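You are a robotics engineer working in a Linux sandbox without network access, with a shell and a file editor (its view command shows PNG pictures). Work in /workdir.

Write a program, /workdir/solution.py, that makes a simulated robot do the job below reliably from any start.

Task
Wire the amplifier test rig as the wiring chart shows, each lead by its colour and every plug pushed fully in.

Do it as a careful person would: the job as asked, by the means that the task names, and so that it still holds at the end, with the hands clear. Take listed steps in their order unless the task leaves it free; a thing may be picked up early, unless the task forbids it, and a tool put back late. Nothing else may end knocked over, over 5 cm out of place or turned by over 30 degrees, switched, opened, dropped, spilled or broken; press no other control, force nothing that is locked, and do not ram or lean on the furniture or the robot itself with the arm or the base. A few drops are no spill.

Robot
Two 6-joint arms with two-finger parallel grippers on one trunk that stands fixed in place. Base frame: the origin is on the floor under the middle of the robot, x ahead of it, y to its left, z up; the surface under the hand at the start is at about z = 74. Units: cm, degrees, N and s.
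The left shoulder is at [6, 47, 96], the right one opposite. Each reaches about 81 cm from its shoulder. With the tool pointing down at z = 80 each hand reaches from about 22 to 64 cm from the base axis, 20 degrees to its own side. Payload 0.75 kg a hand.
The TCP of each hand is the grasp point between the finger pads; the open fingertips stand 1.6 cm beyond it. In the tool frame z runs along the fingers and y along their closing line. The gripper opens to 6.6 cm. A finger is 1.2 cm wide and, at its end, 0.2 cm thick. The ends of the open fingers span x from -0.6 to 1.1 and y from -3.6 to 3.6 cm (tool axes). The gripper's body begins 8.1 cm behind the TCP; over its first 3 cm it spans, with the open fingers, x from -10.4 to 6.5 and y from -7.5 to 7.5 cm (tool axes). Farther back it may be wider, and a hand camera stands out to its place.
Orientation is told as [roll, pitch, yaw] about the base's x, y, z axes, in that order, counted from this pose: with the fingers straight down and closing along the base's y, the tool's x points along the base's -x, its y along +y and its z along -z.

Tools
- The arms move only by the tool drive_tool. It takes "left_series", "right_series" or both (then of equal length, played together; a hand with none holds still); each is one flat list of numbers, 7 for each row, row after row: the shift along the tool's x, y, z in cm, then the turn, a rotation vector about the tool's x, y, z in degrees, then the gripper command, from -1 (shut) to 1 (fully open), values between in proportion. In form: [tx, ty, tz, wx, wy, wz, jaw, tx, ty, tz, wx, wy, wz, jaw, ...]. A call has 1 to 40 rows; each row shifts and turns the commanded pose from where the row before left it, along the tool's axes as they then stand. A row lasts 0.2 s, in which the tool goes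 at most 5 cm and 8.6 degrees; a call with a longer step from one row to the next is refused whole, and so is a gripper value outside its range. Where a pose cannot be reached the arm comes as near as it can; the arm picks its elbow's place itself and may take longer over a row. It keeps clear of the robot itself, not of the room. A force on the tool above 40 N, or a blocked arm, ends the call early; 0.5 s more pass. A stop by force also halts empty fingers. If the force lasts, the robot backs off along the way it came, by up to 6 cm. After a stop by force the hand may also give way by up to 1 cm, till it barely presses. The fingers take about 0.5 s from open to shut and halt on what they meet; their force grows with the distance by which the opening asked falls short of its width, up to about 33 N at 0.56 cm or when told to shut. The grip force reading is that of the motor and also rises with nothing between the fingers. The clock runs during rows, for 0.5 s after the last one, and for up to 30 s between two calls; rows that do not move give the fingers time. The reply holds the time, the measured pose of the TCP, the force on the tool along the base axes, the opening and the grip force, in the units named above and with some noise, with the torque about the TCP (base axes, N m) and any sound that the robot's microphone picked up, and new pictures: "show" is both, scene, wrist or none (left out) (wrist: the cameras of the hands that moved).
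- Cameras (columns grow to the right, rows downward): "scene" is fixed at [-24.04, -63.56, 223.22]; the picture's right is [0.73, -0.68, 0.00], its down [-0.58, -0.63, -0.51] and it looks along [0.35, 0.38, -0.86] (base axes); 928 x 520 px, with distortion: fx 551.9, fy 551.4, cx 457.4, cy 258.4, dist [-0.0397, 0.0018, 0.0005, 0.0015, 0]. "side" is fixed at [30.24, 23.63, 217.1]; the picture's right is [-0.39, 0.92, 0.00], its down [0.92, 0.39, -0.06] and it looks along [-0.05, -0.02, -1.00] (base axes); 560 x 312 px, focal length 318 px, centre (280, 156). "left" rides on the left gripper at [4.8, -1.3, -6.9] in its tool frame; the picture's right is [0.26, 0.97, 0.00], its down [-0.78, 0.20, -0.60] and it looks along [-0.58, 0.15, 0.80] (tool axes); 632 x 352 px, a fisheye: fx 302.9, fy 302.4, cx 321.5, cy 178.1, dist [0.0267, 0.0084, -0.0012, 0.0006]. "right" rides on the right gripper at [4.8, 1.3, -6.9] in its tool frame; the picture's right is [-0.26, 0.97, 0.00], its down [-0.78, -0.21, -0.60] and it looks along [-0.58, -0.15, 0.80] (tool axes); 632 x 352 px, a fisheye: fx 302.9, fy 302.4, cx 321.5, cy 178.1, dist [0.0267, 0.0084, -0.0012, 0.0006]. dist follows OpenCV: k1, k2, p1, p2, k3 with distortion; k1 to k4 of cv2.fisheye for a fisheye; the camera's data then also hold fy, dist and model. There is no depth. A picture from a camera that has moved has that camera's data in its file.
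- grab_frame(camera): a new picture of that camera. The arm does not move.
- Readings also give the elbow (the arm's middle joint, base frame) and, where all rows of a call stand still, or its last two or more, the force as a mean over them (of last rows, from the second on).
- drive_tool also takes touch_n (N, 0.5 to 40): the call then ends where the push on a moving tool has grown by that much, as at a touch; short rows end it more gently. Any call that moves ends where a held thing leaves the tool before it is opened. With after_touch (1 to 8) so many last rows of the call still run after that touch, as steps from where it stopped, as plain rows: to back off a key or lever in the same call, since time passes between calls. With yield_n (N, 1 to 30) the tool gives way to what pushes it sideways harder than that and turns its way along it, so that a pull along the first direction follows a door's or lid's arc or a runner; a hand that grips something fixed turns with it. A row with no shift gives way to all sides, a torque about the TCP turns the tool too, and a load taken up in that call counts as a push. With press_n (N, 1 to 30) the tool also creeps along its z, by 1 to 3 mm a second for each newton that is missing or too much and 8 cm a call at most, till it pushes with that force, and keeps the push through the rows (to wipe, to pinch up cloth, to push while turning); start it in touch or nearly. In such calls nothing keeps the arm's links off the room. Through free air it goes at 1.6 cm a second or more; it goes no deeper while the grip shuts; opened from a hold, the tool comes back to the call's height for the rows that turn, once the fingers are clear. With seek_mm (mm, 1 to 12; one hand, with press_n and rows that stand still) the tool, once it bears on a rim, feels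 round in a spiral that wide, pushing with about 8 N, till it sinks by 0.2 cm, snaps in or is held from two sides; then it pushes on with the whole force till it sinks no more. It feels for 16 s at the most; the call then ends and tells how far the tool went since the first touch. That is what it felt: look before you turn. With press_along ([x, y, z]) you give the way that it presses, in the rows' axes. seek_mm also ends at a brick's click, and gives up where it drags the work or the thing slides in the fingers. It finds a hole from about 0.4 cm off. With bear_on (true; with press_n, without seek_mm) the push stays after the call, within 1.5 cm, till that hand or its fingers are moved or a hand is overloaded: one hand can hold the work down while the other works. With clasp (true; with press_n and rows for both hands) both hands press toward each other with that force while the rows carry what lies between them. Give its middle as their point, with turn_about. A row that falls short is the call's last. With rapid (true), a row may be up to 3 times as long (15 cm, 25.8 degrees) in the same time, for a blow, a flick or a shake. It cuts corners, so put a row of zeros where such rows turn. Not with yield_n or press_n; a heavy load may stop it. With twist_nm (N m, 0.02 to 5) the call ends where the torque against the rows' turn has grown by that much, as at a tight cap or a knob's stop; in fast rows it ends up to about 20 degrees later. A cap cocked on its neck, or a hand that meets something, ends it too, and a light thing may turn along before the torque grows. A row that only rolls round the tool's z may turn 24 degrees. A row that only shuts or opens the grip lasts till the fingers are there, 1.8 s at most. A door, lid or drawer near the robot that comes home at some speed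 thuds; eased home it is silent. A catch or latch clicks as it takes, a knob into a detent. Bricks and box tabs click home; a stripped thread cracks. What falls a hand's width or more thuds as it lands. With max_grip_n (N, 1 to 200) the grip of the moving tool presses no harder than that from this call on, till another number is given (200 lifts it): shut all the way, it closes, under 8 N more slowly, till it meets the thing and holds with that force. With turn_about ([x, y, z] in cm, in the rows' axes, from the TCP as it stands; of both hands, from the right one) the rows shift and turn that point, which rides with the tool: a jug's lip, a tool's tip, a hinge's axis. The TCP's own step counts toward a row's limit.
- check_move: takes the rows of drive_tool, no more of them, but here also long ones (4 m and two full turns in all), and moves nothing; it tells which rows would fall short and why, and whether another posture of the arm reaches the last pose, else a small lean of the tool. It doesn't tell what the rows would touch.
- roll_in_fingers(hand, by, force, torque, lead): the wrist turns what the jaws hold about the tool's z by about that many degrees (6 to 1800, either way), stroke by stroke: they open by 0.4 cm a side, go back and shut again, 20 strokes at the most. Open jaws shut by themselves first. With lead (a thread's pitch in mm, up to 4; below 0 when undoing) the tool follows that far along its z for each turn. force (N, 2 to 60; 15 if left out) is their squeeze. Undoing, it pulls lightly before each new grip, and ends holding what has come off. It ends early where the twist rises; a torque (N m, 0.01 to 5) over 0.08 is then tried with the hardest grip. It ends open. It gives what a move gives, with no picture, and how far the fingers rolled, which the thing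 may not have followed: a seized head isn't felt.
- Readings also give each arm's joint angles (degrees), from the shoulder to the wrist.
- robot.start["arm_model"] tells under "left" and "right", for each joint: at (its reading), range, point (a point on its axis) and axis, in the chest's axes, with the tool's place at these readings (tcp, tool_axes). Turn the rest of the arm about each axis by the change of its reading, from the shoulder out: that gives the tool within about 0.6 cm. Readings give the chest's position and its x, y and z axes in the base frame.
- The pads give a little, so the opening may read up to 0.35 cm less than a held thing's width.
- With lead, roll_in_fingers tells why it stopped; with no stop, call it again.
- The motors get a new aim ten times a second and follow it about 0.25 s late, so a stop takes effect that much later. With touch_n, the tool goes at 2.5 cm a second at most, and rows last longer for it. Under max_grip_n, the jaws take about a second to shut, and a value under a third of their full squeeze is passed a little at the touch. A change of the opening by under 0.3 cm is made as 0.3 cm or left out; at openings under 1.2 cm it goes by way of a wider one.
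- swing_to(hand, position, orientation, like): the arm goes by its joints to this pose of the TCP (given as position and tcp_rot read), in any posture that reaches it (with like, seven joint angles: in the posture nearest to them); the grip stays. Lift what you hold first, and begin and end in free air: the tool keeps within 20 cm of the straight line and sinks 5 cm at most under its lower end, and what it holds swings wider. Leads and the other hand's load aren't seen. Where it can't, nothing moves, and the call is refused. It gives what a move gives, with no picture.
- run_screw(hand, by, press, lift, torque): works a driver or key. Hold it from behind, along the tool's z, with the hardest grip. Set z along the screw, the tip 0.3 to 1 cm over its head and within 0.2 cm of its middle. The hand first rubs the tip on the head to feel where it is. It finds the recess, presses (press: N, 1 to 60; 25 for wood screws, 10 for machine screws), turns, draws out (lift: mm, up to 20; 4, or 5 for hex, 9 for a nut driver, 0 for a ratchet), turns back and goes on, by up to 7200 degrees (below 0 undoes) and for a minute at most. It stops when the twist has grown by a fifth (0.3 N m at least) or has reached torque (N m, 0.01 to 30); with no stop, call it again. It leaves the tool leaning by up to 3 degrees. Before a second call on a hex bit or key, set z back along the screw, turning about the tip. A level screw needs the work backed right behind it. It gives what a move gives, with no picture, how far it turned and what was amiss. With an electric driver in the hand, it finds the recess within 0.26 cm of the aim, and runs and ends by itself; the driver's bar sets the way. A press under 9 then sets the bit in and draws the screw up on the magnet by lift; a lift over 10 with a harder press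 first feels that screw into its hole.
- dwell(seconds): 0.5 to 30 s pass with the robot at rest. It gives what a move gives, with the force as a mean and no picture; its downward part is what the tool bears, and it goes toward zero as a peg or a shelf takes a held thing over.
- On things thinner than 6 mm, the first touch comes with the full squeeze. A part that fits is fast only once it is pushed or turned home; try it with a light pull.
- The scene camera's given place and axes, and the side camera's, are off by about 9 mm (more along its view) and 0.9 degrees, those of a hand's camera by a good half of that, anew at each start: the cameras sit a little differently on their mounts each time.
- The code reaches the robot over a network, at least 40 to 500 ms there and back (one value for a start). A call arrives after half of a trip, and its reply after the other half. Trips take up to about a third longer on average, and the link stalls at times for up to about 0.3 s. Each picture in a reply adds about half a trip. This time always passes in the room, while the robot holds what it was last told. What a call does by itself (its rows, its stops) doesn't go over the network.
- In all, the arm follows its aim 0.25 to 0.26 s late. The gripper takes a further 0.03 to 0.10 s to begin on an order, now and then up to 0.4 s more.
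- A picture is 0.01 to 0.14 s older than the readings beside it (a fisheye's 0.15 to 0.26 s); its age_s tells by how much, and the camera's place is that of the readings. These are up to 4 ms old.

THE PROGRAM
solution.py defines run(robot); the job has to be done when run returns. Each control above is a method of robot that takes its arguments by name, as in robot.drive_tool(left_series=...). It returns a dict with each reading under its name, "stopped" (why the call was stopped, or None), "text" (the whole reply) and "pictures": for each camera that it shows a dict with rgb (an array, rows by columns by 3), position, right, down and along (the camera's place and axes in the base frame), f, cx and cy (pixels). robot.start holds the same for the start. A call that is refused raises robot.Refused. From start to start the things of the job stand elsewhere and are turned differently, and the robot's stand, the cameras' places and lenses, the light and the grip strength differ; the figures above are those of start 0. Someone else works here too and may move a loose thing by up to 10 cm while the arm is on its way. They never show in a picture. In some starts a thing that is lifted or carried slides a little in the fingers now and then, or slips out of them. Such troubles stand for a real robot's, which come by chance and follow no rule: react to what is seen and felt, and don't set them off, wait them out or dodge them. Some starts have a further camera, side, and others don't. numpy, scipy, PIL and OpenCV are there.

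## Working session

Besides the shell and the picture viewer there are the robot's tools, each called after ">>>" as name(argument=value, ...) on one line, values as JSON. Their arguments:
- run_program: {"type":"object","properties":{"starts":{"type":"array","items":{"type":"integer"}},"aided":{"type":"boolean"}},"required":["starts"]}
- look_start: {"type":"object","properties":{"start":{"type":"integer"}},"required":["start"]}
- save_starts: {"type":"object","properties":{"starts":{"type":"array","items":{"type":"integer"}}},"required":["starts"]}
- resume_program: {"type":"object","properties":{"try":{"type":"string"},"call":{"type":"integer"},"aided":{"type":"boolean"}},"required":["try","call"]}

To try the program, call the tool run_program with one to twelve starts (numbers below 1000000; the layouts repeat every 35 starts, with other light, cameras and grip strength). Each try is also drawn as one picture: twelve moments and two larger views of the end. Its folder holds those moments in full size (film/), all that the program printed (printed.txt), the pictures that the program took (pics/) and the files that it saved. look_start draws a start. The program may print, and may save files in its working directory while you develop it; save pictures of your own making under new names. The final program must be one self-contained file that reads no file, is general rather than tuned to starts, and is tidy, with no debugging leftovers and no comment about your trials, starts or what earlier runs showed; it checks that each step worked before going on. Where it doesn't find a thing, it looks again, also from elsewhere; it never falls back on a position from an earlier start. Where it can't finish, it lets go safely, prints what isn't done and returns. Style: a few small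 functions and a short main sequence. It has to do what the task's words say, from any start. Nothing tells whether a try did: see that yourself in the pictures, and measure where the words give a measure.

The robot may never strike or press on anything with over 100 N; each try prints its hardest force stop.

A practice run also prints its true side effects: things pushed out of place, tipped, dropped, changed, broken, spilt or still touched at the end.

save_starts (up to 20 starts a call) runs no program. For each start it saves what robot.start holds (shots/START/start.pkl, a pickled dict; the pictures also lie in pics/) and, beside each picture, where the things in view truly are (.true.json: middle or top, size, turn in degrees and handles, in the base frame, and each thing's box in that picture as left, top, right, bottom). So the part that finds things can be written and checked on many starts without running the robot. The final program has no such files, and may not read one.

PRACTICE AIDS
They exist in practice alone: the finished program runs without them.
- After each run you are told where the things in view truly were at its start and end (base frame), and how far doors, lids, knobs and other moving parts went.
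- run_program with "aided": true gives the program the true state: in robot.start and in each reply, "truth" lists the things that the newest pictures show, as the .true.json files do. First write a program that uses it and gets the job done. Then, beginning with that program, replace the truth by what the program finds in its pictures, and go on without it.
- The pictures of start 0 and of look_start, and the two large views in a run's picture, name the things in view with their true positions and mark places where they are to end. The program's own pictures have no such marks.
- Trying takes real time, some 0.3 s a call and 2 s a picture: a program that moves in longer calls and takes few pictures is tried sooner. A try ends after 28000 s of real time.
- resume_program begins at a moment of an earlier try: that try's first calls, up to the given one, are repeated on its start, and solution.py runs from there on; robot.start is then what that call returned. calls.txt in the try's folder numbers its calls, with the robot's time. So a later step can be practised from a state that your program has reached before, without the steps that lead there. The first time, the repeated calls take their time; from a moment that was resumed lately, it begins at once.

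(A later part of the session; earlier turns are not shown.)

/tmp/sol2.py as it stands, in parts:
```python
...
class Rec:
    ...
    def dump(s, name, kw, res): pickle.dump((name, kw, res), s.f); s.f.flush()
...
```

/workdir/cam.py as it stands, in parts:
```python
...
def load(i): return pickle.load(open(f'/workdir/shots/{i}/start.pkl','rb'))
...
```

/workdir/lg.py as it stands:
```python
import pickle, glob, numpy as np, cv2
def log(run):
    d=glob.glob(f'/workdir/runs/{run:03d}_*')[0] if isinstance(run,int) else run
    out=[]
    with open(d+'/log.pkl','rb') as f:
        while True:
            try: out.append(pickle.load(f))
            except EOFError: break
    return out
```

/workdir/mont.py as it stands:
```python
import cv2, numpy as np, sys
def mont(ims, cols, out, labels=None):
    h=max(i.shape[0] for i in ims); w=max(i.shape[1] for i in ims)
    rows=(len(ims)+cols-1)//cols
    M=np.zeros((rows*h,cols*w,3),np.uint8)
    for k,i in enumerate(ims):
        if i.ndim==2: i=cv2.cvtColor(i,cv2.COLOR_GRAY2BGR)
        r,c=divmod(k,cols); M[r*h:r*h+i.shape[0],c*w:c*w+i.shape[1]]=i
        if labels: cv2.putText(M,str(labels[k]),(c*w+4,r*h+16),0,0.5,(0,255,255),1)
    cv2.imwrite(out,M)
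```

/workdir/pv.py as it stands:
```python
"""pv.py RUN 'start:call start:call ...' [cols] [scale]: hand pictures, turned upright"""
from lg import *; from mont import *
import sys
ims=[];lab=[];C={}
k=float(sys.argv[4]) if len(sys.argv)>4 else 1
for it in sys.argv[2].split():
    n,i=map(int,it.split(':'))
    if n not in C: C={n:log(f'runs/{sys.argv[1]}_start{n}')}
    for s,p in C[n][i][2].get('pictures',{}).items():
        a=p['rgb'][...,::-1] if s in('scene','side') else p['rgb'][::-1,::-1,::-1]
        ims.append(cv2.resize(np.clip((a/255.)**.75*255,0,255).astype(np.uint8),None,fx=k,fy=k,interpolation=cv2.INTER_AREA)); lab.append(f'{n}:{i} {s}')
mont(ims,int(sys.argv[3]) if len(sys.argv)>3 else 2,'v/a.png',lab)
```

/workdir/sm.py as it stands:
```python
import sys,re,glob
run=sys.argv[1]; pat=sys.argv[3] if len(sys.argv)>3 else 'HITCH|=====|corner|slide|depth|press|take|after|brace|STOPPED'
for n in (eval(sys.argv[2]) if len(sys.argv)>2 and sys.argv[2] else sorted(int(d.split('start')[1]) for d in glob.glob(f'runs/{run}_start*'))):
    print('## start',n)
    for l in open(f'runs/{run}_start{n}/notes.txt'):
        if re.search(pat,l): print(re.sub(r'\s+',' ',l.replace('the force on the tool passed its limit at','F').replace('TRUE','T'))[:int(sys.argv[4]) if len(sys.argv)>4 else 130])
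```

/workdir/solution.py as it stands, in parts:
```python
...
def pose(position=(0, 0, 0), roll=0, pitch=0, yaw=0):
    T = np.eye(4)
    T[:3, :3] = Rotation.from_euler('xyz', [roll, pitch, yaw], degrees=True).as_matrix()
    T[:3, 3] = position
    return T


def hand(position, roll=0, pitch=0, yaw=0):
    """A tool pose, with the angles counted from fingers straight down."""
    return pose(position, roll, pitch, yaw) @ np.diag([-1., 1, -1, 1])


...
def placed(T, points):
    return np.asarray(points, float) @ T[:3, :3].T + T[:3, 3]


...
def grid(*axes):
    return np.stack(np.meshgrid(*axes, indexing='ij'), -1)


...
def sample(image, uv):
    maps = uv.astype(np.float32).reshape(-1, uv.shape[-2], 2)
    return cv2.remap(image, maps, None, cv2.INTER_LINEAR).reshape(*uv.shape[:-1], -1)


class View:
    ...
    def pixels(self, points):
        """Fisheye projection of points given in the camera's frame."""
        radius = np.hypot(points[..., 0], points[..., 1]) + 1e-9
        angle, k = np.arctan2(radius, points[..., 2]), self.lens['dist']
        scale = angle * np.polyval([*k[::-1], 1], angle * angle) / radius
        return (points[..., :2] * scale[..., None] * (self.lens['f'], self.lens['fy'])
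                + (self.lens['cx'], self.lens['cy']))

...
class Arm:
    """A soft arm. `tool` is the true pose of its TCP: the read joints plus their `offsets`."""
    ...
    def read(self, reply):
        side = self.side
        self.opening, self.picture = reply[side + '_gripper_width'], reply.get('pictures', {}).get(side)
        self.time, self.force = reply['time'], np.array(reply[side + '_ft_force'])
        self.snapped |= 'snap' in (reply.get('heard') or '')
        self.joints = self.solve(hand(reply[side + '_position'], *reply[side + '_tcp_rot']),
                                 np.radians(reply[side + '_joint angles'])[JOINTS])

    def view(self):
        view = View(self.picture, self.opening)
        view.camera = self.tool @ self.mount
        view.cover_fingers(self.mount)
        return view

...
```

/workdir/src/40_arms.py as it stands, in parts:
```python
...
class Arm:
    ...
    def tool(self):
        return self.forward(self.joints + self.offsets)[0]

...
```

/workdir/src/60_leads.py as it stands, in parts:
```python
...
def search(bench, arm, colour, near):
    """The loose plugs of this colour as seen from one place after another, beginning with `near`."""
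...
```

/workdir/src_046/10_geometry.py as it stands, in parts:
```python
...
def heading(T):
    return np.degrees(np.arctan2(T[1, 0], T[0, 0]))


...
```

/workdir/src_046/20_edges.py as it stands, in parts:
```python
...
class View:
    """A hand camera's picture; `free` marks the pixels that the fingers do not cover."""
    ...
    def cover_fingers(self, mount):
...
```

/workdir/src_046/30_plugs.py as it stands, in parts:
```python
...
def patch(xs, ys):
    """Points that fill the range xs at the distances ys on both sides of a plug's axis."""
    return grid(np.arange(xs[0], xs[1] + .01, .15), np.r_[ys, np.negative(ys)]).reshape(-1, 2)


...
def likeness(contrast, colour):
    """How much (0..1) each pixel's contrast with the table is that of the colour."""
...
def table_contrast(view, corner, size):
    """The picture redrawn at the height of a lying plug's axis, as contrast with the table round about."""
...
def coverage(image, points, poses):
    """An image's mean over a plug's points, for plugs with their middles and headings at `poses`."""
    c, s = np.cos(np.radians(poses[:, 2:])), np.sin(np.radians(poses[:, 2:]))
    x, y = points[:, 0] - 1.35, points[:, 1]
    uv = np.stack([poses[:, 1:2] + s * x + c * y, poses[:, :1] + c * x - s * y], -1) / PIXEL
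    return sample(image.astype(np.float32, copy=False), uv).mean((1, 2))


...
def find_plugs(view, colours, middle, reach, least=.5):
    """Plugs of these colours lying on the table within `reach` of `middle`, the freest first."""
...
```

>>> run_program(starts=[16,51,29,32,31], aided=true)

```text
start 16: the program ran to its end; ended at 110 s after 54 calls; force stops 0; side effects: rig yellow lead b is still touched; picture: runs/047_start16/film.png
truly, at the start (base frame, cm): patch lead middle [28.4, 56.5, 74.5]; banana plug middle [31.6, 45.9, 74.6], turned -157.0 degrees; banana plug middle [35.1, 47.3, 74.6], turned -157.0 degrees; patch lead middle [34.4, 71.6, 74.2]; banana plug middle [27.4, 62.6, 74.6], turned 152.0 degrees; banana plug middle [30.7, 60.8, 74.6], turned 152.0 degrees; patch lead middle [43.1, 69.6, 74.2]; banana plug middle [39.1, 58.9, 74.6], turned 169.0 degrees; banana plug middle [42.9, 58.2, 74.6], turned 169.0 degrees; patch lead middle [25.5, -70.6, 74.2]; jack plug middle [24.2, -59.4, 74.6], turned -3.0 degrees; jack plug middle [28.0, -59.6, 74.6], turned -3.0 degrees; patch lead middle [35.3, -79.9, 74.3]; banana plug middle [33.7, -69.4, 74.6], turned -1.0 degrees; banana plug middle [37.5, -69.5, 74.6], turned -1.0 degrees; patch lead middle [40.0, -73.9, 74.2]
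truly, at the end (base frame, cm): patch lead middle [28.5, 55.7, 74.4]; banana plug middle [32.3, 44.3, 74.6], turned -161.0 degrees; banana plug middle [35.0, 47.6, 74.6], turned -149.0 degrees; patch lead middle [38.3, 33.2, 79.7]; banana plug middle [32.7, 46.6, 74.6], turned 27.0 degrees; banana plug middle [34.8, 18.5, 83.5], turned -165.0 degrees; patch lead middle [43.1, 69.6, 74.2]; banana plug middle [39.1, 58.9, 74.6], turned 169.0 degrees; banana plug middle [42.9, 58.2, 74.6], turned 169.0 degrees; patch lead middle [25.5, -70.6, 74.2]; patch lead middle [35.3, -79.9, 74.3]; patch lead middle [40.0, -73.9, 74.2]; amplifier test rig middle [44.5, -2.7, 78.8], turned -90.0 degrees; folded grey t-shirt middle [66.4, -59.1, 76.9], turned -89.0 degrees; folded grey t-shirt middle [68.1, -58.6, 74.9], turned -91.0 degrees; teal t-shirt middle [57.9, 48.3, 77.3], its own corners (two of the hem, then the upper outer ends) [[53.8, 44.2, 74.2], [57.6, 55.8, 74.1], [51.6, 48.9, 74.5], [60.5, 39.9, 74.1]], the middle of its top edge [51.6, 41.5, 75.3], 16% lying open
calls 54 sim 108.9 real 486

start 51: the program ran to its end; ended at 99 s after 43 calls; force stops 0; side effects: rig yellow lead a is still touched; rig red lead is still touched; picture: runs/047_start51/film.png
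truly, at the start (base frame, cm): patch lead middle [28.4, 56.5, 74.5]; banana plug middle [31.6, 45.9, 74.6], turned -157.0 degrees; banana plug middle [35.1, 47.4, 74.6], turned -157.0 degrees; patch lead middle [34.3, 71.6, 74.2]; banana plug middle [27.3, 62.6, 74.6], turned 152.0 degrees; banana plug middle [30.7, 60.8, 74.6], turned 152.0 degrees; patch lead middle [43.0, 69.6, 74.2]; banana plug middle [39.1, 58.9, 74.6], turned 170.0 degrees; banana plug middle [42.9, 58.2, 74.6], turned 170.0 degrees; patch lead middle [25.5, -70.6, 74.2]; jack plug middle [24.3, -59.4, 74.6], turned -3.0 degrees; jack plug middle [28.1, -59.6, 74.6], turned -3.0 degrees; patch lead middle [35.3, -79.9, 74.3]; banana plug middle [33.7, -69.4, 74.6], turned -1.0 degrees; banana plug middle [37.5, -69.5, 74.6], turned -1.0 degrees; patch lead middle [40.1, -73.9, 74.2]
truly, at the end (base frame, cm): patch lead middle [38.7, 19.3, 82.6]; banana plug middle [38.8, 25.2, 76.7], turned -7.0 degrees; banana plug middle [37.8, 25.4, 78.6], turned 25.0 degrees; patch lead middle [30.2, 29.7, 77.7]; banana plug middle [35.6, 18.5, 83.1], turned -165.0 degrees; banana plug middle [33.2, 44.4, 74.6], turned 167.0 degrees; patch lead middle [43.0, 69.6, 74.2]; banana plug middle [39.1, 58.9, 74.6], turned 170.0 degrees; banana plug middle [42.9, 58.2, 74.6], turned 170.0 degrees; patch lead middle [25.5, -70.6, 74.2]; patch lead middle [35.3, -79.9, 74.3]; patch lead middle [40.1, -73.9, 74.2]; amplifier test rig middle [45.2, -2.5, 78.8], turned -90.0 degrees; folded grey t-shirt middle [66.4, -59.1, 76.9], turned -89.0 degrees; folded grey t-shirt middle [68.1, -58.6, 74.9], turned -91.0 degrees; teal t-shirt middle [58.0, 48.4, 77.3], its own corners (two of the hem, then the upper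 outer ends) [[53.8, 44.2, 74.2], [57.6, 55.8, 74.1], [51.6, 48.9, 74.5], [60.5, 39.9, 74.1]], the middle of its top edge [51.8, 41.4, 75.3], 16% lying open
calls 43 sim 98.2 real 517

start 29: the program ran to its end; ended at 86 s after 42 calls; force stops 0; side effects: rig yellow lead a is still touched; picture: runs/047_start29/film.png
truly, at the start (base frame, cm): patch lead middle [30.9, 65.7, 74.3]; banana plug middle [31.4, 54.4, 74.6], turned -171.0 degrees; banana plug middle [35.1, 55.1, 74.6], turned -171.0 degrees; patch lead middle [24.9, 72.6, 74.3]; banana plug middle [25.6, 61.6, 74.6], turned -170.0 degrees; banana plug middle [28.4, 61.7, 74.6], turned -173.0 degrees; patch lead middle [35.8, 74.5, 74.3]; banana plug middle [32.3, 63.2, 74.6], turned 171.0 degrees; banana plug middle [37.6, 63.3, 74.6], turned 179.0 degrees; patch lead middle [26.5, -70.1, 74.2]; jack plug middle [25.8, -58.9, 74.6], turned -6.0 degrees; jack plug middle [29.5, -59.3, 74.6], turned -6.0 degrees; patch lead middle [38.1, -67.2, 74.2]; banana plug middle [33.8, -57.4, 74.6], turned 29.0 degrees; banana plug middle [37.1, -55.6, 74.6], turned 29.0 degrees; patch lead middle [43.8, -74.0, 74.2]
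truly, at the end (base frame, cm): patch lead middle [30.7, 65.5, 74.2]; banana plug middle [31.4, 54.1, 74.6], turned -169.0 degrees; banana plug middle [35.2, 55.0, 74.6], turned -169.0 degrees; patch lead middle [29.2, 34.0, 77.9]; banana plug middle [34.8, 23.4, 83.7], turned -165.0 degrees; banana plug middle [34.8, 47.5, 74.6], turned 153.0 degrees; patch lead middle [35.8, 74.5, 74.3]; banana plug middle [32.4, 63.3, 74.6], turned 173.0 degrees; banana plug middle [37.6, 63.3, 74.6], turned 179.0 degrees; patch lead middle [26.5, -70.1, 74.2]; jack plug middle [25.8, -58.9, 74.6], turned -6.0 degrees; jack plug middle [29.5, -59.3, 74.6], turned -6.0 degrees; patch lead middle [38.1, -67.2, 74.2]; banana plug middle [33.8, -57.4, 74.6], turned 29.0 degrees; banana plug middle [37.1, -55.6, 74.6], turned 29.0 degrees; patch lead middle [43.8, -74.0, 74.2]
calls 42 sim 85.3 real 459

start 32: the program ran to its end; ended at 97 s after 46 calls; force stops 0; side effects: rig yellow lead b is still touched; rig red lead is still touched; picture: runs/047_start32/film.png
truly, at the start (base frame, cm): patch lead middle [28.9, 71.9, 74.6]; banana plug middle [29.0, 60.6, 74.6], turned -170.0 degrees; banana plug middle [32.8, 61.3, 74.6], turned -170.0 degrees; patch lead middle [33.1, 82.9, 74.2]; banana plug middle [26.4, 73.7, 74.6], turned 154.0 degrees; banana plug middle [29.8, 72.1, 74.6], turned 154.0 degrees; patch lead middle [47.0, 81.0, 74.2]; banana plug middle [43.2, 70.2, 74.6], turned 170.0 degrees; banana plug middle [46.9, 69.6, 74.6], turned 170.0 degrees; patch lead middle [23.2, -68.5, 74.2]; jack plug middle [25.5, -57.5, 74.6], turned -22.0 degrees; jack plug middle [29.1, -58.9, 74.6], turned -22.0 degrees; patch lead middle [36.1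, -70.1, 74.3]; banana plug middle [34.9, -59.9, 74.6], turned -2.0 degrees; banana plug middle [38.7, -60.0, 74.6], turned -2.0 degrees; patch lead middle [42.2, -63.7, 74.2]
truly, at the end (base frame, cm): patch lead middle [30.8, 30.2, 84.6]; banana plug middle [32.1, 34.4, 75.3], turned -152.0 degrees; banana plug middle [36.5, 36.1, 76.2], turned -144.0 degrees; patch lead middle [38.3, 42.3, 79.9]; banana plug middle [30.2, 53.4, 74.6], turned 49.0 degrees; banana plug middle [35.1, 27.8, 83.5], turned -165.0 degrees; patch lead middle [47.0, 81.0, 74.2]; banana plug middle [43.2, 70.2, 74.6], turned 170.0 degrees; banana plug middle [46.9, 69.6, 74.6], turned 170.0 degrees; patch lead middle [23.2, -68.5, 74.2]; jack plug middle [25.5, -57.5, 74.6], turned -22.0 degrees; jack plug middle [29.1, -58.9, 74.6], turned -22.0 degrees; patch lead middle [36.1, -70.1, 74.3]; banana plug middle [38.7, -60.0, 74.6], turned -2.0 degrees; patch lead middle [42.2, -63.7, 74.2]; banana plug middle [38.4, -52.8, 74.6], turned 2.0 degrees
calls 46 sim 96.3 real 478

start 31: the program ran to its end; ended at 92 s after 43 calls; force stops 0; side effects: rig yellow lead a is still touched; picture: runs/047_start31/film.png
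truly, at the start (base frame, cm): patch lead middle [30.8, 61.3, 74.2]; banana plug middle [27.3, 50.4, 74.6], turned 172.0 degrees; banana plug middle [31.1, 49.9, 74.6], turned 172.0 degrees; patch lead middle [42.2, 57.9, 74.2]; banana plug middle [37.2, 47.7, 74.6], turned 163.0 degrees; banana plug middle [40.8, 46.6, 74.6], turned 163.0 degrees; patch lead middle [47.9, 73.3, 74.2]; banana plug middle [44.3, 62.5, 74.6], turned 171.0 degrees; banana plug middle [48.1, 61.9, 74.6], turned 171.0 degrees; patch lead middle [27.8, -78.6, 74.2]; jack plug middle [26.9, -67.5, 74.6], turned -2.0 degrees; jack plug middle [30.7, -67.7, 74.6], turned -2.0 degrees; patch lead middle [40.1, -78.6, 74.3]; banana plug middle [34.4, -68.2, 74.6], turned 22.0 degrees; banana plug middle [36.5, -68.5, 74.6], turned 30.0 degrees; patch lead middle [43.8, -76.3, 74.3]
truly, at the end (base frame, cm): patch lead middle [30.8, 61.3, 74.2]; banana plug middle [27.3, 50.4, 74.6], turned 172.0 degrees; banana plug middle [31.1, 49.9, 74.6], turned 172.0 degrees; patch lead middle [27.2, 27.3, 77.3]; banana plug middle [35.3, 18.0, 83.1], turned -165.0 degrees; banana plug middle [35.9, 34.1, 74.6], turned -92.0 degrees; patch lead middle [38.0, 67.6, 74.2]; banana plug middle [37.7, 54.6, 74.6], turned -170.0 degrees; banana plug middle [48.6, 61.5, 74.6], turned -140.0 degrees; patch lead middle [27.8, -78.6, 74.2]; jack plug middle [26.9, -67.5, 74.6], turned -2.0 degrees; jack plug middle [30.7, -67.7, 74.6], turned -2.0 degrees; patch lead middle [40.1, -78.6, 74.3]; patch lead middle [43.8, -76.3, 74.3]; amplifier test rig middle [45.0, -2.8, 78.8], turned -90.0 degrees; folded grey t-shirt middle [66.4, -59.1, 76.9], turned -89.0 degrees
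calls 43 sim 91.3 real 431
```

```bash
cd /workdir; python - <<'E'
from lg import *
for n in (16,51,32):
    L=log(f'runs/047_start{n}')
    print(n,[i for i,r in enumerate(L) if i>25 and r[2].get('pictures')])
E
python sm.py 047 "[51,32]" "HITCH|=====|take|close|shed|cand" 170 | tail -30
```

```text
16 [28, 38, 45, 48, 53, 54]
51 [27, 34, 37, 42, 43]
32 [27, 31, 38, 40, 45, 46]
## start 51
23 t64 cand yellow [30.86 62.36] -117.75 score 0.93 0.98 0.52 0.16 [0.53 0.65 0.21 0.27 0. 0.68] 
23 t64 cand yellow [27.53 64.11] -117.87 score 0.87 0.84 0.80 0.30 [0.53 0.48 0.4 0.15 0.64 0.71] 
23 t64 cand yellow [27.52 64.09] -117.90 score 0.87 0.84 0.77 0.29 [0.52 0.46 0.42 0.13 0.69 0.71] 
23 t64 ===== yellow COM 15 [27.52 64.09 74.55] -117.90 T d[-0.33 0.51 0.05] yaw-0 tilt90 
27 t72 cand yellow [27.39 64.16] -118.19 score 0.83 0.82 0.64 0.45 [0.42 0.51 0.55 0.27 0.31 0.36] 
27 t72 cand yellow [27.39 64.16] -118.19 score 0.83 0.82 0.64 0.45 [0.42 0.51 0.55 0.27 0.31 0.36] 
27 t72 close yellow (0, -15, 0) [27.39 64.16 74.55] -118.19 moved [-0.13 0.07 0. 0. 0. -0.3 ] T d[-0.33 0.66 0.05] yaw0 tilt90 
32 t80 take 1.05 table 74.10 held-plug [-0.01 0.01 0.1 0. 0. 0.25] T d[-0.33 0.67 -0.05] yaw-0 tilt90 
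37 t86 shed 
43 t98 TEXT taken 
## start 32
23 t60 cand yellow [27.51 75.34] -116.66 score 0.90 0.99 0.39 0.11 [0.51 0.58 0.32 0.24 0.16 0.71] 
23 t60 cand yellow [30.95 73.64] -116.15 score 0.97 0.99 0.75 0.06 [0.7 0.55 0.41 0.37 0.42 0.42] 
23 t60 ===== yellow COM 15 [27.51 75.34 74.55] -116.66 T d[ 0.21 -0.26 0.05] yaw1 tilt90 
27 t67 HITCH the yellow plug is not where it was seen @ connect>fetch>look_closely 
27 t67 ===== yellow COM 15 [30.95 73.64 74.55] -116.15 T d[ 0.14 -0.35 0.05] yaw0 tilt90 
31 t72 cand yellow [30.9 73.46] -116.91 score 0.92 0.99 0.62 0.15 [0.65 0.79 0.42 0.46 0.39 0.44] 
31 t72 cand yellow [30.9 73.46] -116.91 score 0.92 0.99 0.62 0.15 [0.65 0.79 0.42 0.46 0.39 0.44] 
31 t72 close yellow (0, -15, 0) [30.9 73.46 74.55] -116.91 moved [-0.04 -0.18 0. 0. 0. -0.75] T d[-0.04 -0.37 0.05] yaw1 tilt90 
36 t79 take 1.03 table 74.10 held-plug [ 0.07 -0.04 0.1 0. 0. 0.62] T d[-0.04 -0.24 -0.05] yaw0 tilt90 
40 t85 shed 
46 t96 TEXT taken 
```

```bash
cd /workdir && python pv.py 047 "51:34 51:37 32:31 32:38 32:40 32:45 16:45 16:48"
```

```text
(no output)
```

View /workdir/v/a.png

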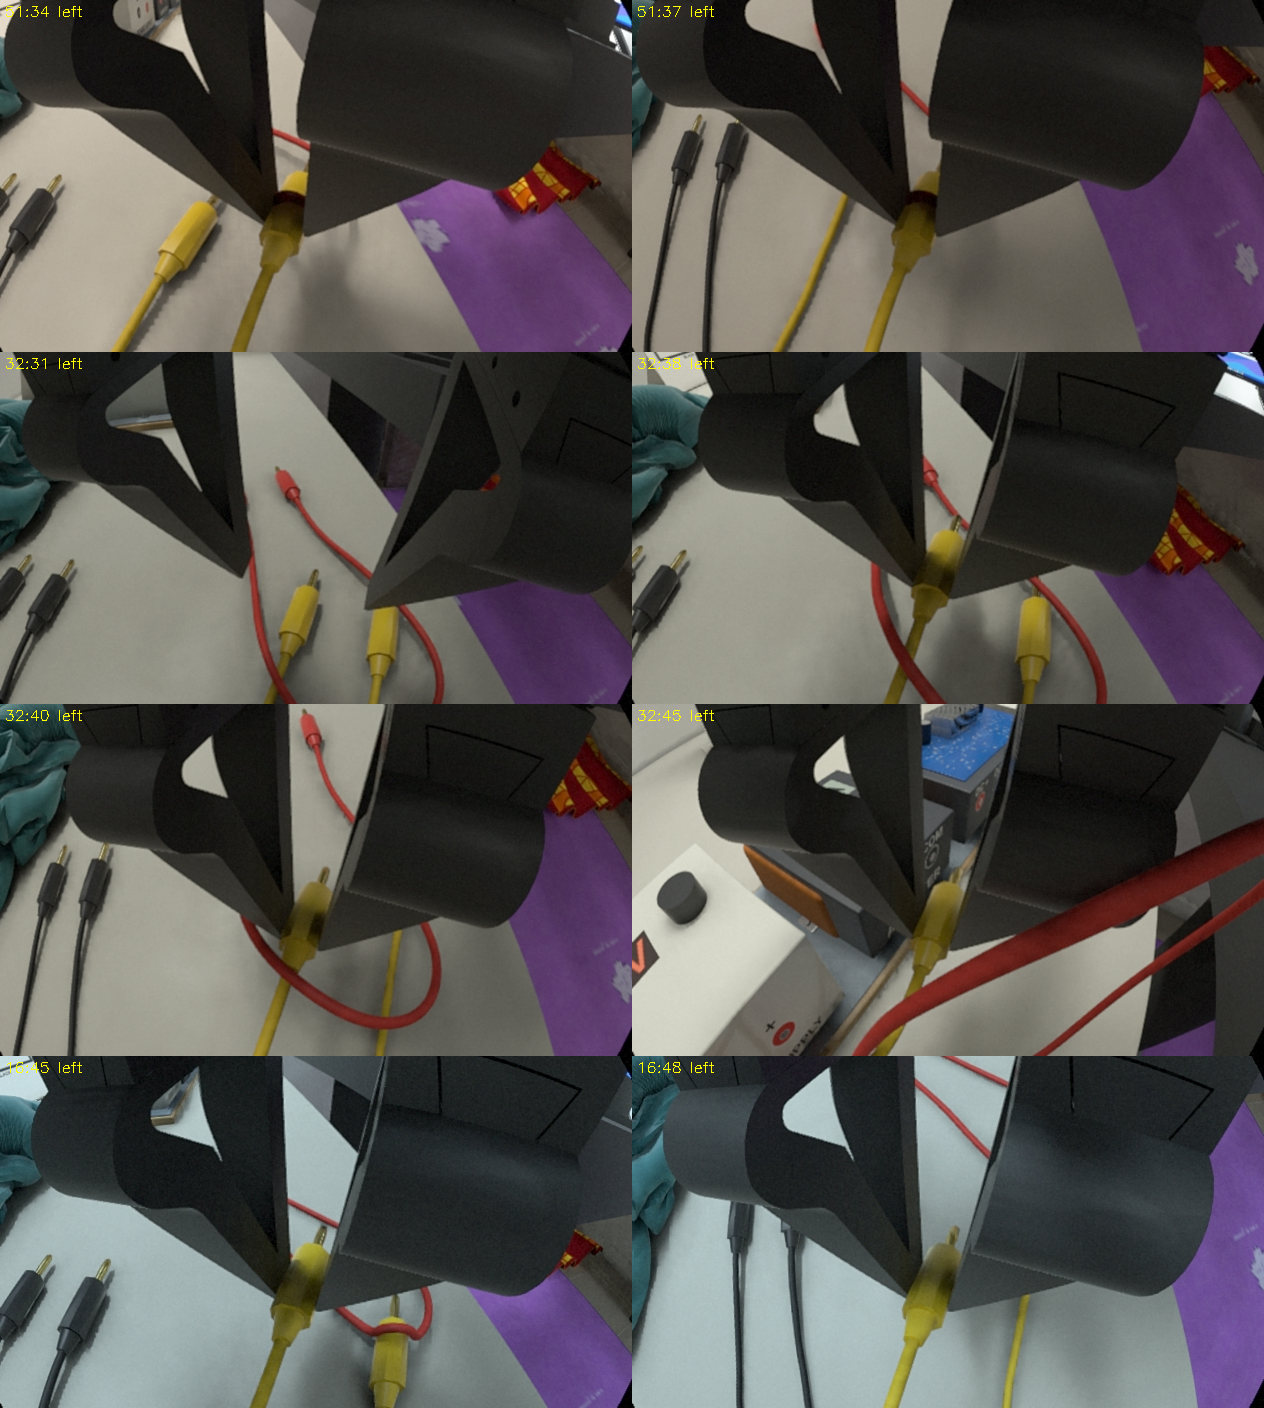

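```bash
cd /workdir; python - <<'E'
import json,glob,numpy as np
for n in range(35):
    T={}
    for f in glob.glob(f'shots/{n}/pics/*.true.json'):
        j=json.load(open(f)); j=j if isinstance(j,list) else j.get('things',j)
        for k,t in enumerate(j):
            if 'plug' in t['name'] or 'lead' in t['name']: T.setdefault(f,[]).append(t)
    L=max(T.values(),key=len)
    if n==0: print(L[:2])
    leads=[];
    for t in L:
        if 'lead' in t['name']: leads.append([])
        else: leads[-1].append((np.array(t['centre'][:2]),np.radians(t['yaw']+90)))
    names=['red','yellow','black','green','blue','white'][:len(leads)]
    out=[]
    for a,A in zip(names,leads):
        for b,B in zip(names,leads):
            if a==b: continue
            hits=[]
            for pb,_ in B:
                best=None
                for pa,h in A:
                    d=pb-pa; x=d@[np.cos(h),np.sin(h)]; y=d@[-np.sin(h),np.cos(h)]
                    if -26<x<-2 and abs(y)<3.5 and (best is None or abs(y)<abs(best[1])): best=(round(x),round(y,1))
                if best: hits.append(best)
            if hits: out.append(f'{b} in {a}: {hits}')
    print(n,len(L),'; '.join(out).replace('np.float64',''))
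E
```

```text
[{'name': 'patch lead', 'centre': [36.1, 70.9, 74.2], 'corners': [[32.9, 77.2, 74.2], [36.0, 62.0, 74.6], [39.7, 62.8, 74.6], [36.1, 78.1, 74.2]], 'top_z': 74.6, 'box': [356, 217, 393, 232]}, {'name': 'banana plug', 'centre': [36.5, 59.5, 74.6], 'size': [1.1, 1.1, 5.1], 'yaw': -168.0, 'tilt': 90, 'foot_top_z': [74.0, 75.1]}]
0 16 yellow in black: [(-17, (-0.2))]
1 16 
2 16 red in yellow: [(-8, (2.6))]
3 16 black in red: [(-2, (3.1))]
4 16 black in red: [(-15, (1.4)), (-17, (0.9))]
5 16 green in blue: [(-8, (2.0))]
6 16 yellow in red: [(-11, (-0.7)), (-8, (1.3))]
7 16 yellow in red: [(-16, (-0.9))]
8 16 black in red: [(-16, (1.7)), (-18, (1.3))]
9 16 yellow in red: [(-15, (-1.8)), (-16, (-1.9))]
10 16 
11 16 black in red: [(-11, (-1.4)), (-11, (-1.4))]; green in blue: [(-3, (3.1))]
12 16 green in blue: [(-8, (1.2))]
13 16 black in red: [(-10, (2.8))]; blue in green: [(-7, (0.6)), (-9, (-2.8))]
14 16 yellow in red: [(-9, (-2.8)), (-8, (1.4))]; black in red: [(-11, (3.1))]
15 16 yellow in red: [(-16, (-3.3))]; blue in green: [(-8, (0.7)), (-7, (0.7))]
16 16 yellow in red: [(-17, (-1.1)), (-14, (1.2))]
17 16 red in yellow: [(-10, (-0.4)), (-8, (-0.6))]; blue in green: [(-6, (-3.3))]
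18 16 yellow in red: [(-8, (-2.6))]; black in red: [(-12, (2.8))]
19 16 yellow in red: [(-6, (-3.1))]; black in red: [(-9, (2.9))]; blue in green: [(-8, (3.1)), (-8, (-0.7))]
20 16 black in red: [(-9, (0.5))]; blue in green: [(-6, (-3.1))]
21 16 yellow in black: [(-15, (-2.7)), (-14, (0.8))]
22 16 yellow in red: [(-11, (1.6)), (-10, (1.2))]
23 16 black in red: [(-7, (-2.1)), (-8, (-1.1))]; green in blue: [(-7, (3.3))]
24 16 blue in green: [(-7, (-3.0))]
25 16 yellow in red: [(-14, (-1.7)), (-13, (2.0))]
26 16 black in red: [(-10, (2.0))]
27 16 
28 16 black in red: [(-15, (0.8)), (-18, (-0.0))]
29 16 yellow in red: [(-8, (-1.8))]; black in red: [(-8, (-1.5))]
30 16 
31 16 black in yellow: [(-16, (-1.3)), (-17, (2.5))]
32 16 yellow in red: [(-13, (-0.3)), (-11, (-1.1))]
33 16 red in yellow: [(-12, (-2.7))]; black in yellow: [(-14, (3.1))]; blue in green: [(-7, (-1.9))]
34 16 black in red: [(-11, (-3.2)), (-13, (-0.1))]
```

```bash
cd /workdir && cat > ov.py <<'E'
"""first overview picture of each run, rectified"""
import sys,glob,re,pickle,cv2,numpy as np
from mont import mont
exec(open('/workdir/solution.py').read().split('# ======================= development')[0].split('_carry = carry')[0])
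def first_view(d,colour='yellow'):
    N=open(d+'/notes.txt').read().split('\n')
    i=next(int(l.split()[0]) for l in N if f'===== {colour}' in l)
    side='left' if colour in('yellow','red','black') else 'right'
    L=[]
    with open(d+'/log.pkl','rb') as f:
        for _ in range(i+1):
            r=pickle.load(f); L=[L[0] if L else r,r]
    class R: start=L[0][2]
    a=Arm(R,side)
    cal=[l for l in N if ' calib ' in l][-1]; v=[np.array(x.split(),float) for x in re.findall(r'\[([^\]]*)\]',cal)]
    a.offsets=np.radians(v[1 if side=='left' else 2])
    p=L[0][2]['pictures'][side]; cam=pose(p['position']); cam[:3,:3]=np.transpose([p[k] for k in('right','down','along')])
    a.mount=inv(hand(R.start[side+'_position'],*R.start[side+'_tcp_rot']))@cam
    a.mount[:3,3]=np.array(re.findall(r'\[([^\]]*)\]',[l for l in N if f' mount {side}' in l][-1])[0].split(),float)
    a.read(L[1][2]); return a,v[0]
if __name__=='__main__':
    ims=[];lab=[]
    for it in sys.argv[1].split():
        r,n=it.split(':'); a,rig=first_view(f'runs/{r}_start{n}',sys.argv[2] if len(sys.argv)>2 else 'yellow'); v=a.view()
        P=grid(np.linspace(54,16,304),rig[1]+a.sign*(65)+np.linspace(20,-20,320),[74.5])[:,:,0]
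        im=sample(v.lens['rgb'],v.pixels(placed(inv(v.camera),P)))[...,::-1]
        ims.append(np.clip((im/255.)**.75*255,0,255).astype(np.uint8)); lab.append(f'{n} ({int(n)%35})')
    mont(ims,4,'v/a.png',lab)
E
python ov.py "046:37 045:17 045:33 045:0 046:56 042:6 042:7 045:9 046:57 045:25 046:39 045:8 042:14 046:53 047:29 047:31"
```

```text
(no output)
```

View /workdir/v/a.png

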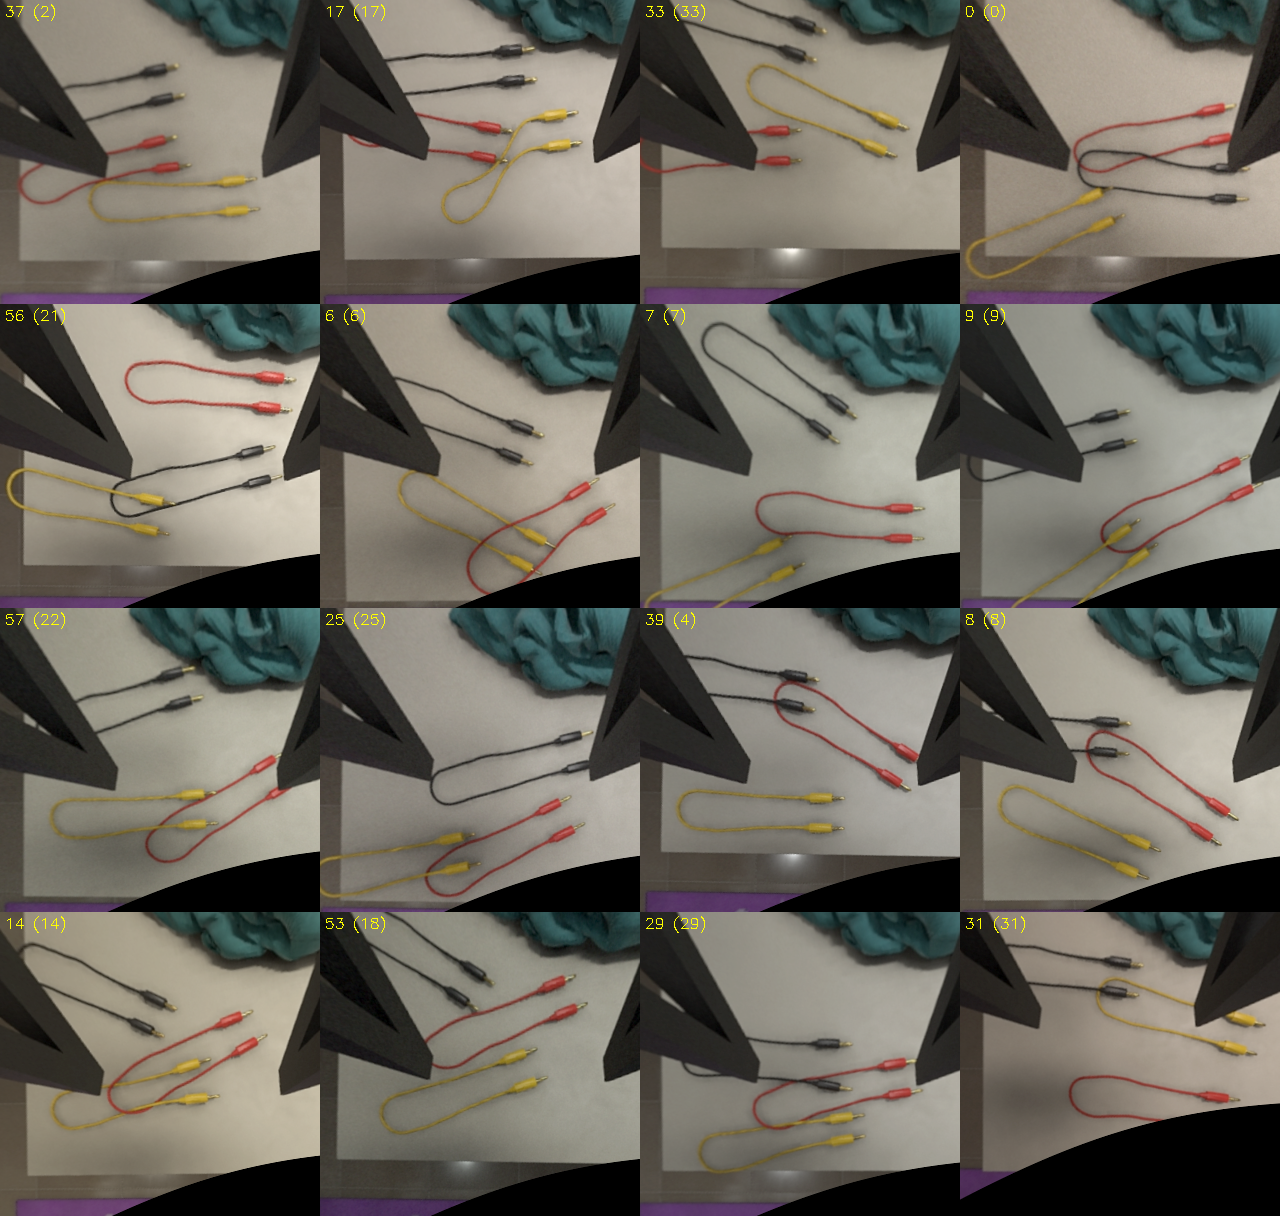

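```bash
cd /workdir && python - <<'E'
import glob,re
for d in sorted(glob.glob('runs/04[2567]_start*'),key=lambda d:int(d.split('start')[1])%35):
    if d[5:8]=='042' and int(d.split('start')[1]) not in (6,7,12,13,14,34): continue
    N=open(d+'/notes.txt').read().split('\n'); out=[]
    for c in ('yellow','red','black','green','blue','white'):
        i=next((l.split()[0] for l in N if f'===== {c}' in l),None)
        if i is None: continue
        C={}
        for l in N:
            if l.startswith(i+' ') and f' cand {c}' in l:
                p=re.search(r'\[([^\]]*)\]',l)[1].split(); s=l.split('score')[1].split()
                C[(round(float(p[0])/1.5),round(float(p[1])/1.5))]=(float(p[0]),float(s[3]))
        out.append((c[:3]+' '+' '.join(f'{v[1]:.2f}' for v in sorted(C.values())[:3])).ljust(18))
    print(str(int(d.split('start')[1])%35).ljust(3),*out)
E
python sm.py 046 "[39]" "." 200 | awk '$1>=262 && $1<=266' | grep -v cand;  python sm.py 046 "[57]" "." 200 | awk '$1>=443 && $1<=446' | grep -v cand; grep -A8 -m1 "^264" runs/046_start39/calls.txt | cut -c1-300 | head -3
```

```text
0   yel 0.00 0.16      red 0.09           bla 0.00           gre 0.10 0.33      blu 0.00 0.02      whi 0.25 0.24     
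1   yel 0.13 0.11      red 0.00 0.01      bla 0.18 0.18      gre 0.00 0.00      blu 0.10 0.12      whi 0.25 0.25     
2   yel 0.00 0.03      red 0.02 0.03      bla 0.00 0.25      gre 0.00 0.05      blu 0.09 0.20      whi 0.21 0.29     
3   yel 0.00 0.00      red 0.16 0.19      bla 0.15 0.23      gre 0.00 0.00      blu 0.11 0.00      whi 0.20 0.11     
4   yel 0.04 0.04      red 0.16           bla 0.16 0.19      gre 0.00 0.03      blu 0.12 0.16      whi 0.21 0.29     
5   yel 0.00 0.00      red 0.00 0.00      bla 0.17 0.20      gre 0.00 0.03      blu 0.00 0.05      whi 0.33 0.30     
6   yel 0.01           red 0.00           bla 0.13 0.14      gre 0.03 0.08      blu 0.00 0.00      whi 0.22 0.13     
7   yel 0.00 0.00      red 0.00 0.00      bla 0.13 0.17      gre 0.00 0.00      blu 0.01 0.01      whi 0.10 0.04     
8   yel 0.00 0.00      red 0.17 0.17      bla 0.00 0.00 0.01 gre 0.00 0.00      blu 0.00 0.04      whi 0.14 0.16     
9   yel 0.28 0.00      red 0.00           bla 0.00 0.02      gre 0.00           blu 0.00 0.00      whi 0.17 0.18     
10  yel 0.00 0.00      red 0.29 0.33      bla 0.12 0.17      gre 0.00 0.00      blu 0.13 0.16     
11  yel 0.00 0.00      red 0.16 0.17      bla 0.40 0.50      gre 0.00 0.00      blu 0.00 0.00      whi 0.15 0.10     
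12  yel 0.00           red 0.05 0.14      bla 0.12 0.16      gre 0.13 0.30      blu 0.00 0.00      whi 0.11 0.03     
13  yel 0.00 0.00      red 0.17 0.20      bla 0.21 0.19      gre 0.00 0.04      blu 0.01 0.01      whi 0.21 0.19     
14  yel 0.03 0.00      red 0.00 0.00      bla 0.10 0.16      gre 0.13 0.12      blu 0.00 0.00      whi 0.00 0.06     
15  yel 0.00           red 0.00 0.00      bla 0.00 0.03      gre 0.00 0.01      blu 0.00 0.01      whi 0.14 0.20     
16  yel 0.29 0.12     
16  yel 0.30 0.13      red 0.30 0.96     
16  yel 0.29 0.16     
17  yel 0.14 0.16      red 0.17 0.16      bla 0.24 0.28 0.29 gre 0.00 0.04      blu 0.13 0.13      whi 0.33 0.34     
18  yel 0.01 0.01      red 0.04 0.12      bla 0.17 0.20      gre 0.00 0.00      blu 0.03 0.10      whi 0.12 0.12     
19  yel 0.00 0.00      red 0.01 0.01      bla 0.08 0.27      gre 0.11 0.15      blu 0.01 0.13      whi 0.30 0.17     
20  yel 0.00 0.00      red 0.17 0.18      bla 0.30 0.31      gre 0.00 0.04      blu 0.07 0.10      whi 0.24 0.31     
21  yel 0.00 0.27      red 0.21 0.21      bla 0.00 0.00 0.00 gre 0.00 0.01      blu 0.04 0.09      whi 0.28 0.33     
22  yel 0.00 0.37      red 0.00 0.00      bla 0.06 0.13      gre 0.00           blu 0.00 0.01      whi 0.14          
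23  yel 0.01 0.06      red 0.28 0.61 0.66 bla 0.50           gre 0.01 0.00      blu 0.03 0.09      whi 0.19 0.33     
24  yel 0.02 0.08      red 0.14 0.16      bla 0.00 0.02      gre 0.00 0.00      blu 0.00 0.02      whi 0.04 0.10     
25  yel 0.00 0.20      red 0.00 0.00      bla 0.00           gre 0.00           blu 0.00 0.05      whi 0.10 0.07     
26  yel 0.00 0.00      red 0.16 0.13      bla 0.02 0.16      gre 0.00 0.00      blu 0.00 0.02      whi 0.16 0.11     
29  yel 0.00 0.24     
30  yel 0.00 0.00      red 0.01 0.05      bla 0.10 0.16      gre 0.00 0.00      blu 0.00 0.03      whi 0.14 0.03     
31  yel 0.17 0.15     
32  yel 0.11 0.06     
33  yel 0.20 0.25      red 0.03 0.06      bla 0.26 0.26      gre 0.00 0.00      blu 0.05 0.16      whi 0.14          
34  yel 0.00 0.00      red 0.16 0.15      bla 0.00 0.00      gre 0.00           blu 0.00 0.00      whi 0.00 0.07     
262 t496 move r [ 37.1 -13.9 86.5 14.2 -3.6 -3.1] err [-0.08 -0.18 -0.47 -0.44 0.46 0.2 ] w 6.60 F [-1. 0. -8.] lag [-0.1 2.2 0.8 0.6 -0.3 -0.7] v 4 
263 t499 move r [ 31.3 -30.5 95.5 -0.7 15.5 0.1] err [ 0.19 -0.14 -0.47 -0.64 0.47 0.28] w 6.60 F [10. 8. -1.] lag [ 0.1 2. -0.5 0.1 -0.4 0. ] v 4 
264 t500 STOPPED stopped in row 5 (left hand): F 40 N (the readings are from after the stop); the commanded pose is now the mea 
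264 t500 adrift left 14.00 [ 7.7 -5.7 2.1] 
264 t500 adrift right 0 [-1.9 -0.9 -0.7] 
264 t500 HITCH the arm was stopped @ brace>hook_over>rise>move>drive 
265 t502 move l [ 51.3 1.8 87.4 -30.4 -11.7 6.7] err [-0.07 0.33 0.4 -0.21 -0.71 0.12] w 0.00 F [-1. 1. -7.] lag [-0.1 1.2 2.5 0.5 -1.5 -0.7] v 4 
266 t503 reset left [ 0.01 1.07 1.03 -0.36 -0.37 0.34] 
443 t786 behind (1.95, 0) 0.64 [-2.02 0.11 0.08] [36.25 1.75] 0.97 
444 t788 STOPPED stopped in row 4 (left hand): F 40 N (the readings are from after the stop); the commanded pose is now the mea 
444 t788 adrift left 18.00 [ 4. -4.3 3. ] 
444 t788 adrift right 0 [ 1.5 -0.4 0.2] 
444 t788 HITCH the arm was stopped @ brace>hook_over>rise>move>drive 
445 t790 bear r [0 0 0] [ 32.64 -29.58 79.47] F [ 2. 1. -5.] 
445 t790 rigfit (1.5, 1.5, 0) 38.88 0.28 [-0.46 0.18 0.02 -0.01 -0.01 0.72] 
264 500.2 s drive_tool
265 501.8 s drive_tool
266 502.8 s swing_to
```

```bash
cd /workdir && cat > cr.py <<'E'
from ov import *
import os
V={}
for d in sorted(glob.glob('runs/04[2567]_start*'),key=lambda d:int(d.split('start')[1])%35):
    n=int(d.split('start')[1])
    if d[5:8]=='042' and n not in (6,7,12,13,14,34): continue
    for c in ('yellow','red','green','blue'):
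        try: a,rig=first_view(d,c)
        except StopIteration: continue
        V[d[5:],c]=(a.picture,a.opening,a.tool@a.mount,a.mount,a.tool[:2,3])
pickle.dump(V,open('overviews.pkl','wb')); print(len(V))
E
time python cr.py
cat > cr2.py <<'E'
from ov import *
note=lambda *a:None
V=pickle.load(open('overviews.pkl','rb'))
LATER={'yellow':('red','black'),'red':('black','yellow'),'green':('blue','white'),'blue':('white','green')}
last=None
for (d,c),(pic,op,cam,mount,at) in V.items():
    v=View(pic,op); v.camera=cam; v.cover_fingers(mount)
    P=find_plugs(v,[c],at+(5,0),22)[:2]
    corner=at+(5,0)-26; contrast,seen=table_contrast(v,corner,(52,52)); out=[]
    for p in P:
        m=np.r_[placed(p.pose,(1.35,0,0))[:2]-corner,heading(p.pose)][None]
        for o in LATER[c]:
            im=likeness(contrast,o)
            b=[coverage(im,patch((x,x+.2),(.1,.3)),m)[0] for x in np.arange(-1,4.2,.15)]
            out.append('%d%d%d'%tuple(int(9.99*max(s)) for s in (b[:7],b[7:24],b[24:])))
        out.append('|')
    if d!=last: print(); print(d.ljust(12),str(int(d.split('start')[1])%35).ljust(3),end='')
    last=d; print((c[0]+' '+' '.join(out)).ljust(23).replace('0','.'),end='')
E
python cr2.py
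```

```text
123
real	0m3.930s
user	0m1.885s
sys	0m1.784s
Traceback (most recent call last):
  File "/workdir/cr2.py", line 8, in <module>
    P=find_plugs(v,[c],at+(5,0),22)[:2]
      ~~~~~~~~~~^^^^^^^^^^^^^^^^^^^
  File "<string>", line 419, in find_plugs
NameError: name 'note' is not defined. Did you mean: 'None'?
```

```bash
cd /workdir && sed -i 's/^note=lambda \*a:None/import ov; ov.note=lambda *a:None/' cr2.py && python cr2.py
```

```text
045_start0   0  y ... ... | ... ..1 |  r 1.1 ... |            g ... ... | ... ..2 |  b ..1 ... | ... ... |  
045_start1   1  y ... ..1 | ... ... |  r ... ... | ... ... |  g ... ..3 | ... ..4 |  b ... ... | ... ... |  
046_start37  2  y ... ... | ... ... |  r ... ... | ..1 ... |  g ... ..2 | ... ..3 |  b ... ... | ... ... |  
046_start38  3  y ... ... | ... ... |  r ..1 ..1 | ... ..1 |  g ... ..2 | ... ..4 |  b ... ... | ... ... |  
046_start39  4  y ... ... | ... ... |  r ..1 ... |            g ... ..3 | ... ..3 |  b ..1 ... | ... ... |  
046_start40  5  y ... ... | ... ... |  r 1.. ... | 1.. ... |  g ... ..3 | ... ..3 |  b ... ... | ... ... |  
042_start6   6  y ..5 ..1 |            r ... ... |            g ... ..4 | ... ... |  b ... ... | ... ... |  
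042_start7   7  y ... ... | ..2 ... |  r ... ... | ... ... |  g ... ..4 | ... ..2 |  b ... ... | ... ... |  
045_start8   8  y ... ... | ... ... |  r ..1 ... | ..1 ... |  g ... ..3 | ... ..1 |  b ... ... | ..1 ... |  
045_start9   9  y 1.. ... | ... ... |  r ... ... |            g ... ..3 |            b ... ... | ... ... |  
045_start10  10 y ... ... | ... ... |  r ..1 ... | ... ... |  g ... ..3 | ... ..4 |  b ... ... | ... ... |  
045_start11  11 y ... ... | ... ... |  r ... ... | ... ... |  g ... ..2 |            b ..3 ... | ... ... |  
042_start12  12 y ... ... |            r ..1 ... | ..1 ... |  g ... ..3 | 46. ..3 |  b ... ... | ... ... |  
042_start13  13 y ... ... | ... ... |  r ... ... | ... ... |  g ... ..4 | ... ..4 |  b ... ... | ... ... |  
042_start14  14 y ... ... | ... ... |  r ... ... | ... ... |  g ... ..4 | ... ..3 |  b ... ... | ... ... |  
046_start50  15 y ... ... |            r ... ... | ... ... |  g ... ..3 | ... ..2 |  b ... ... | ... ... |  
047_start16  16 y ..8 ... | .3. ... |  
046_start51  16 y ..7 ... | .3. ... |  r ..2 ... |            
047_start51  16 y ..7 ..1 | .4. ... |  
045_start17  17 y ... ..1 | ... ... |  r ..1 ... | ..1 ... |  g ... ..2 | ... ..3 |  b ... ... | ... ... |  
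046_start53  18 y ... ... | ... ... |  r 1.. ... | 1.1 ... |  g ... ..2 | ... ..1 |  b ... ... | ... ... |  
045_start19  19 y ... ... | ... ... |  r ... ... | ... ... |  g ... ..4 | ... ..4 |  b ... ... | ... ... |  
046_start55  20 y ... ... | ... ... |  r 1.. ... | ... ... |  g ... ..3 | ... ..4 |  b ... ... | ... ... |  
046_start56  21 y ... ... | ... ..1 |  r 1.1 ... | ... ... |  g ... ..2 | ... ..3 |  b ... ... | ... ... |  
046_start57  22 y ... ... | ..2 ... |  r ... ... | ... ... |  g ... ..2 |            b ... ... | ... ... |  
046_start58  23 y ... ... | ... ... |  r ... ... | ... ... |  g ... ... | ... ..1 |  b ..1 ... | ... ... |  
046_start59  24 y ... ... | ... ... |  r ... ... | ... ... |  g ... ..2 | ... ..3 |  b ... ... | ... ... |  
045_start25  25 y ... ... | ... ..1 |  r ... ... | ... ... |  g ... ..3 |            b ... ... | ... ... |  
045_start26  26 y ... ... | ... ... |  r ..1 ..1 | ... ..1 |  g ... ..1 | ... ..2 |  b ..1 ... | ... ... |  
047_start29  29 y ... ... | ... ... |  
045_start30  30 y ... ... | ... ... |  r ... ... | ... ... |  g ... ..3 | ... ..4 |  b ... ... | ... ... |  
047_start31  31 y ... ... | ... ... |  
047_start32  32 y ... ... | ..6 ... |  
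045_start33  33 y ... ... | ... ... |  r ... ... | ... ... |  g ... ..3 | ... ..4 |  b ... ... | ... ... |  
042_start34  34 y ... ... | ... ... |  r ... ... | ... ... |  g ... ... |            b ..1 ... | ... ... |  
```

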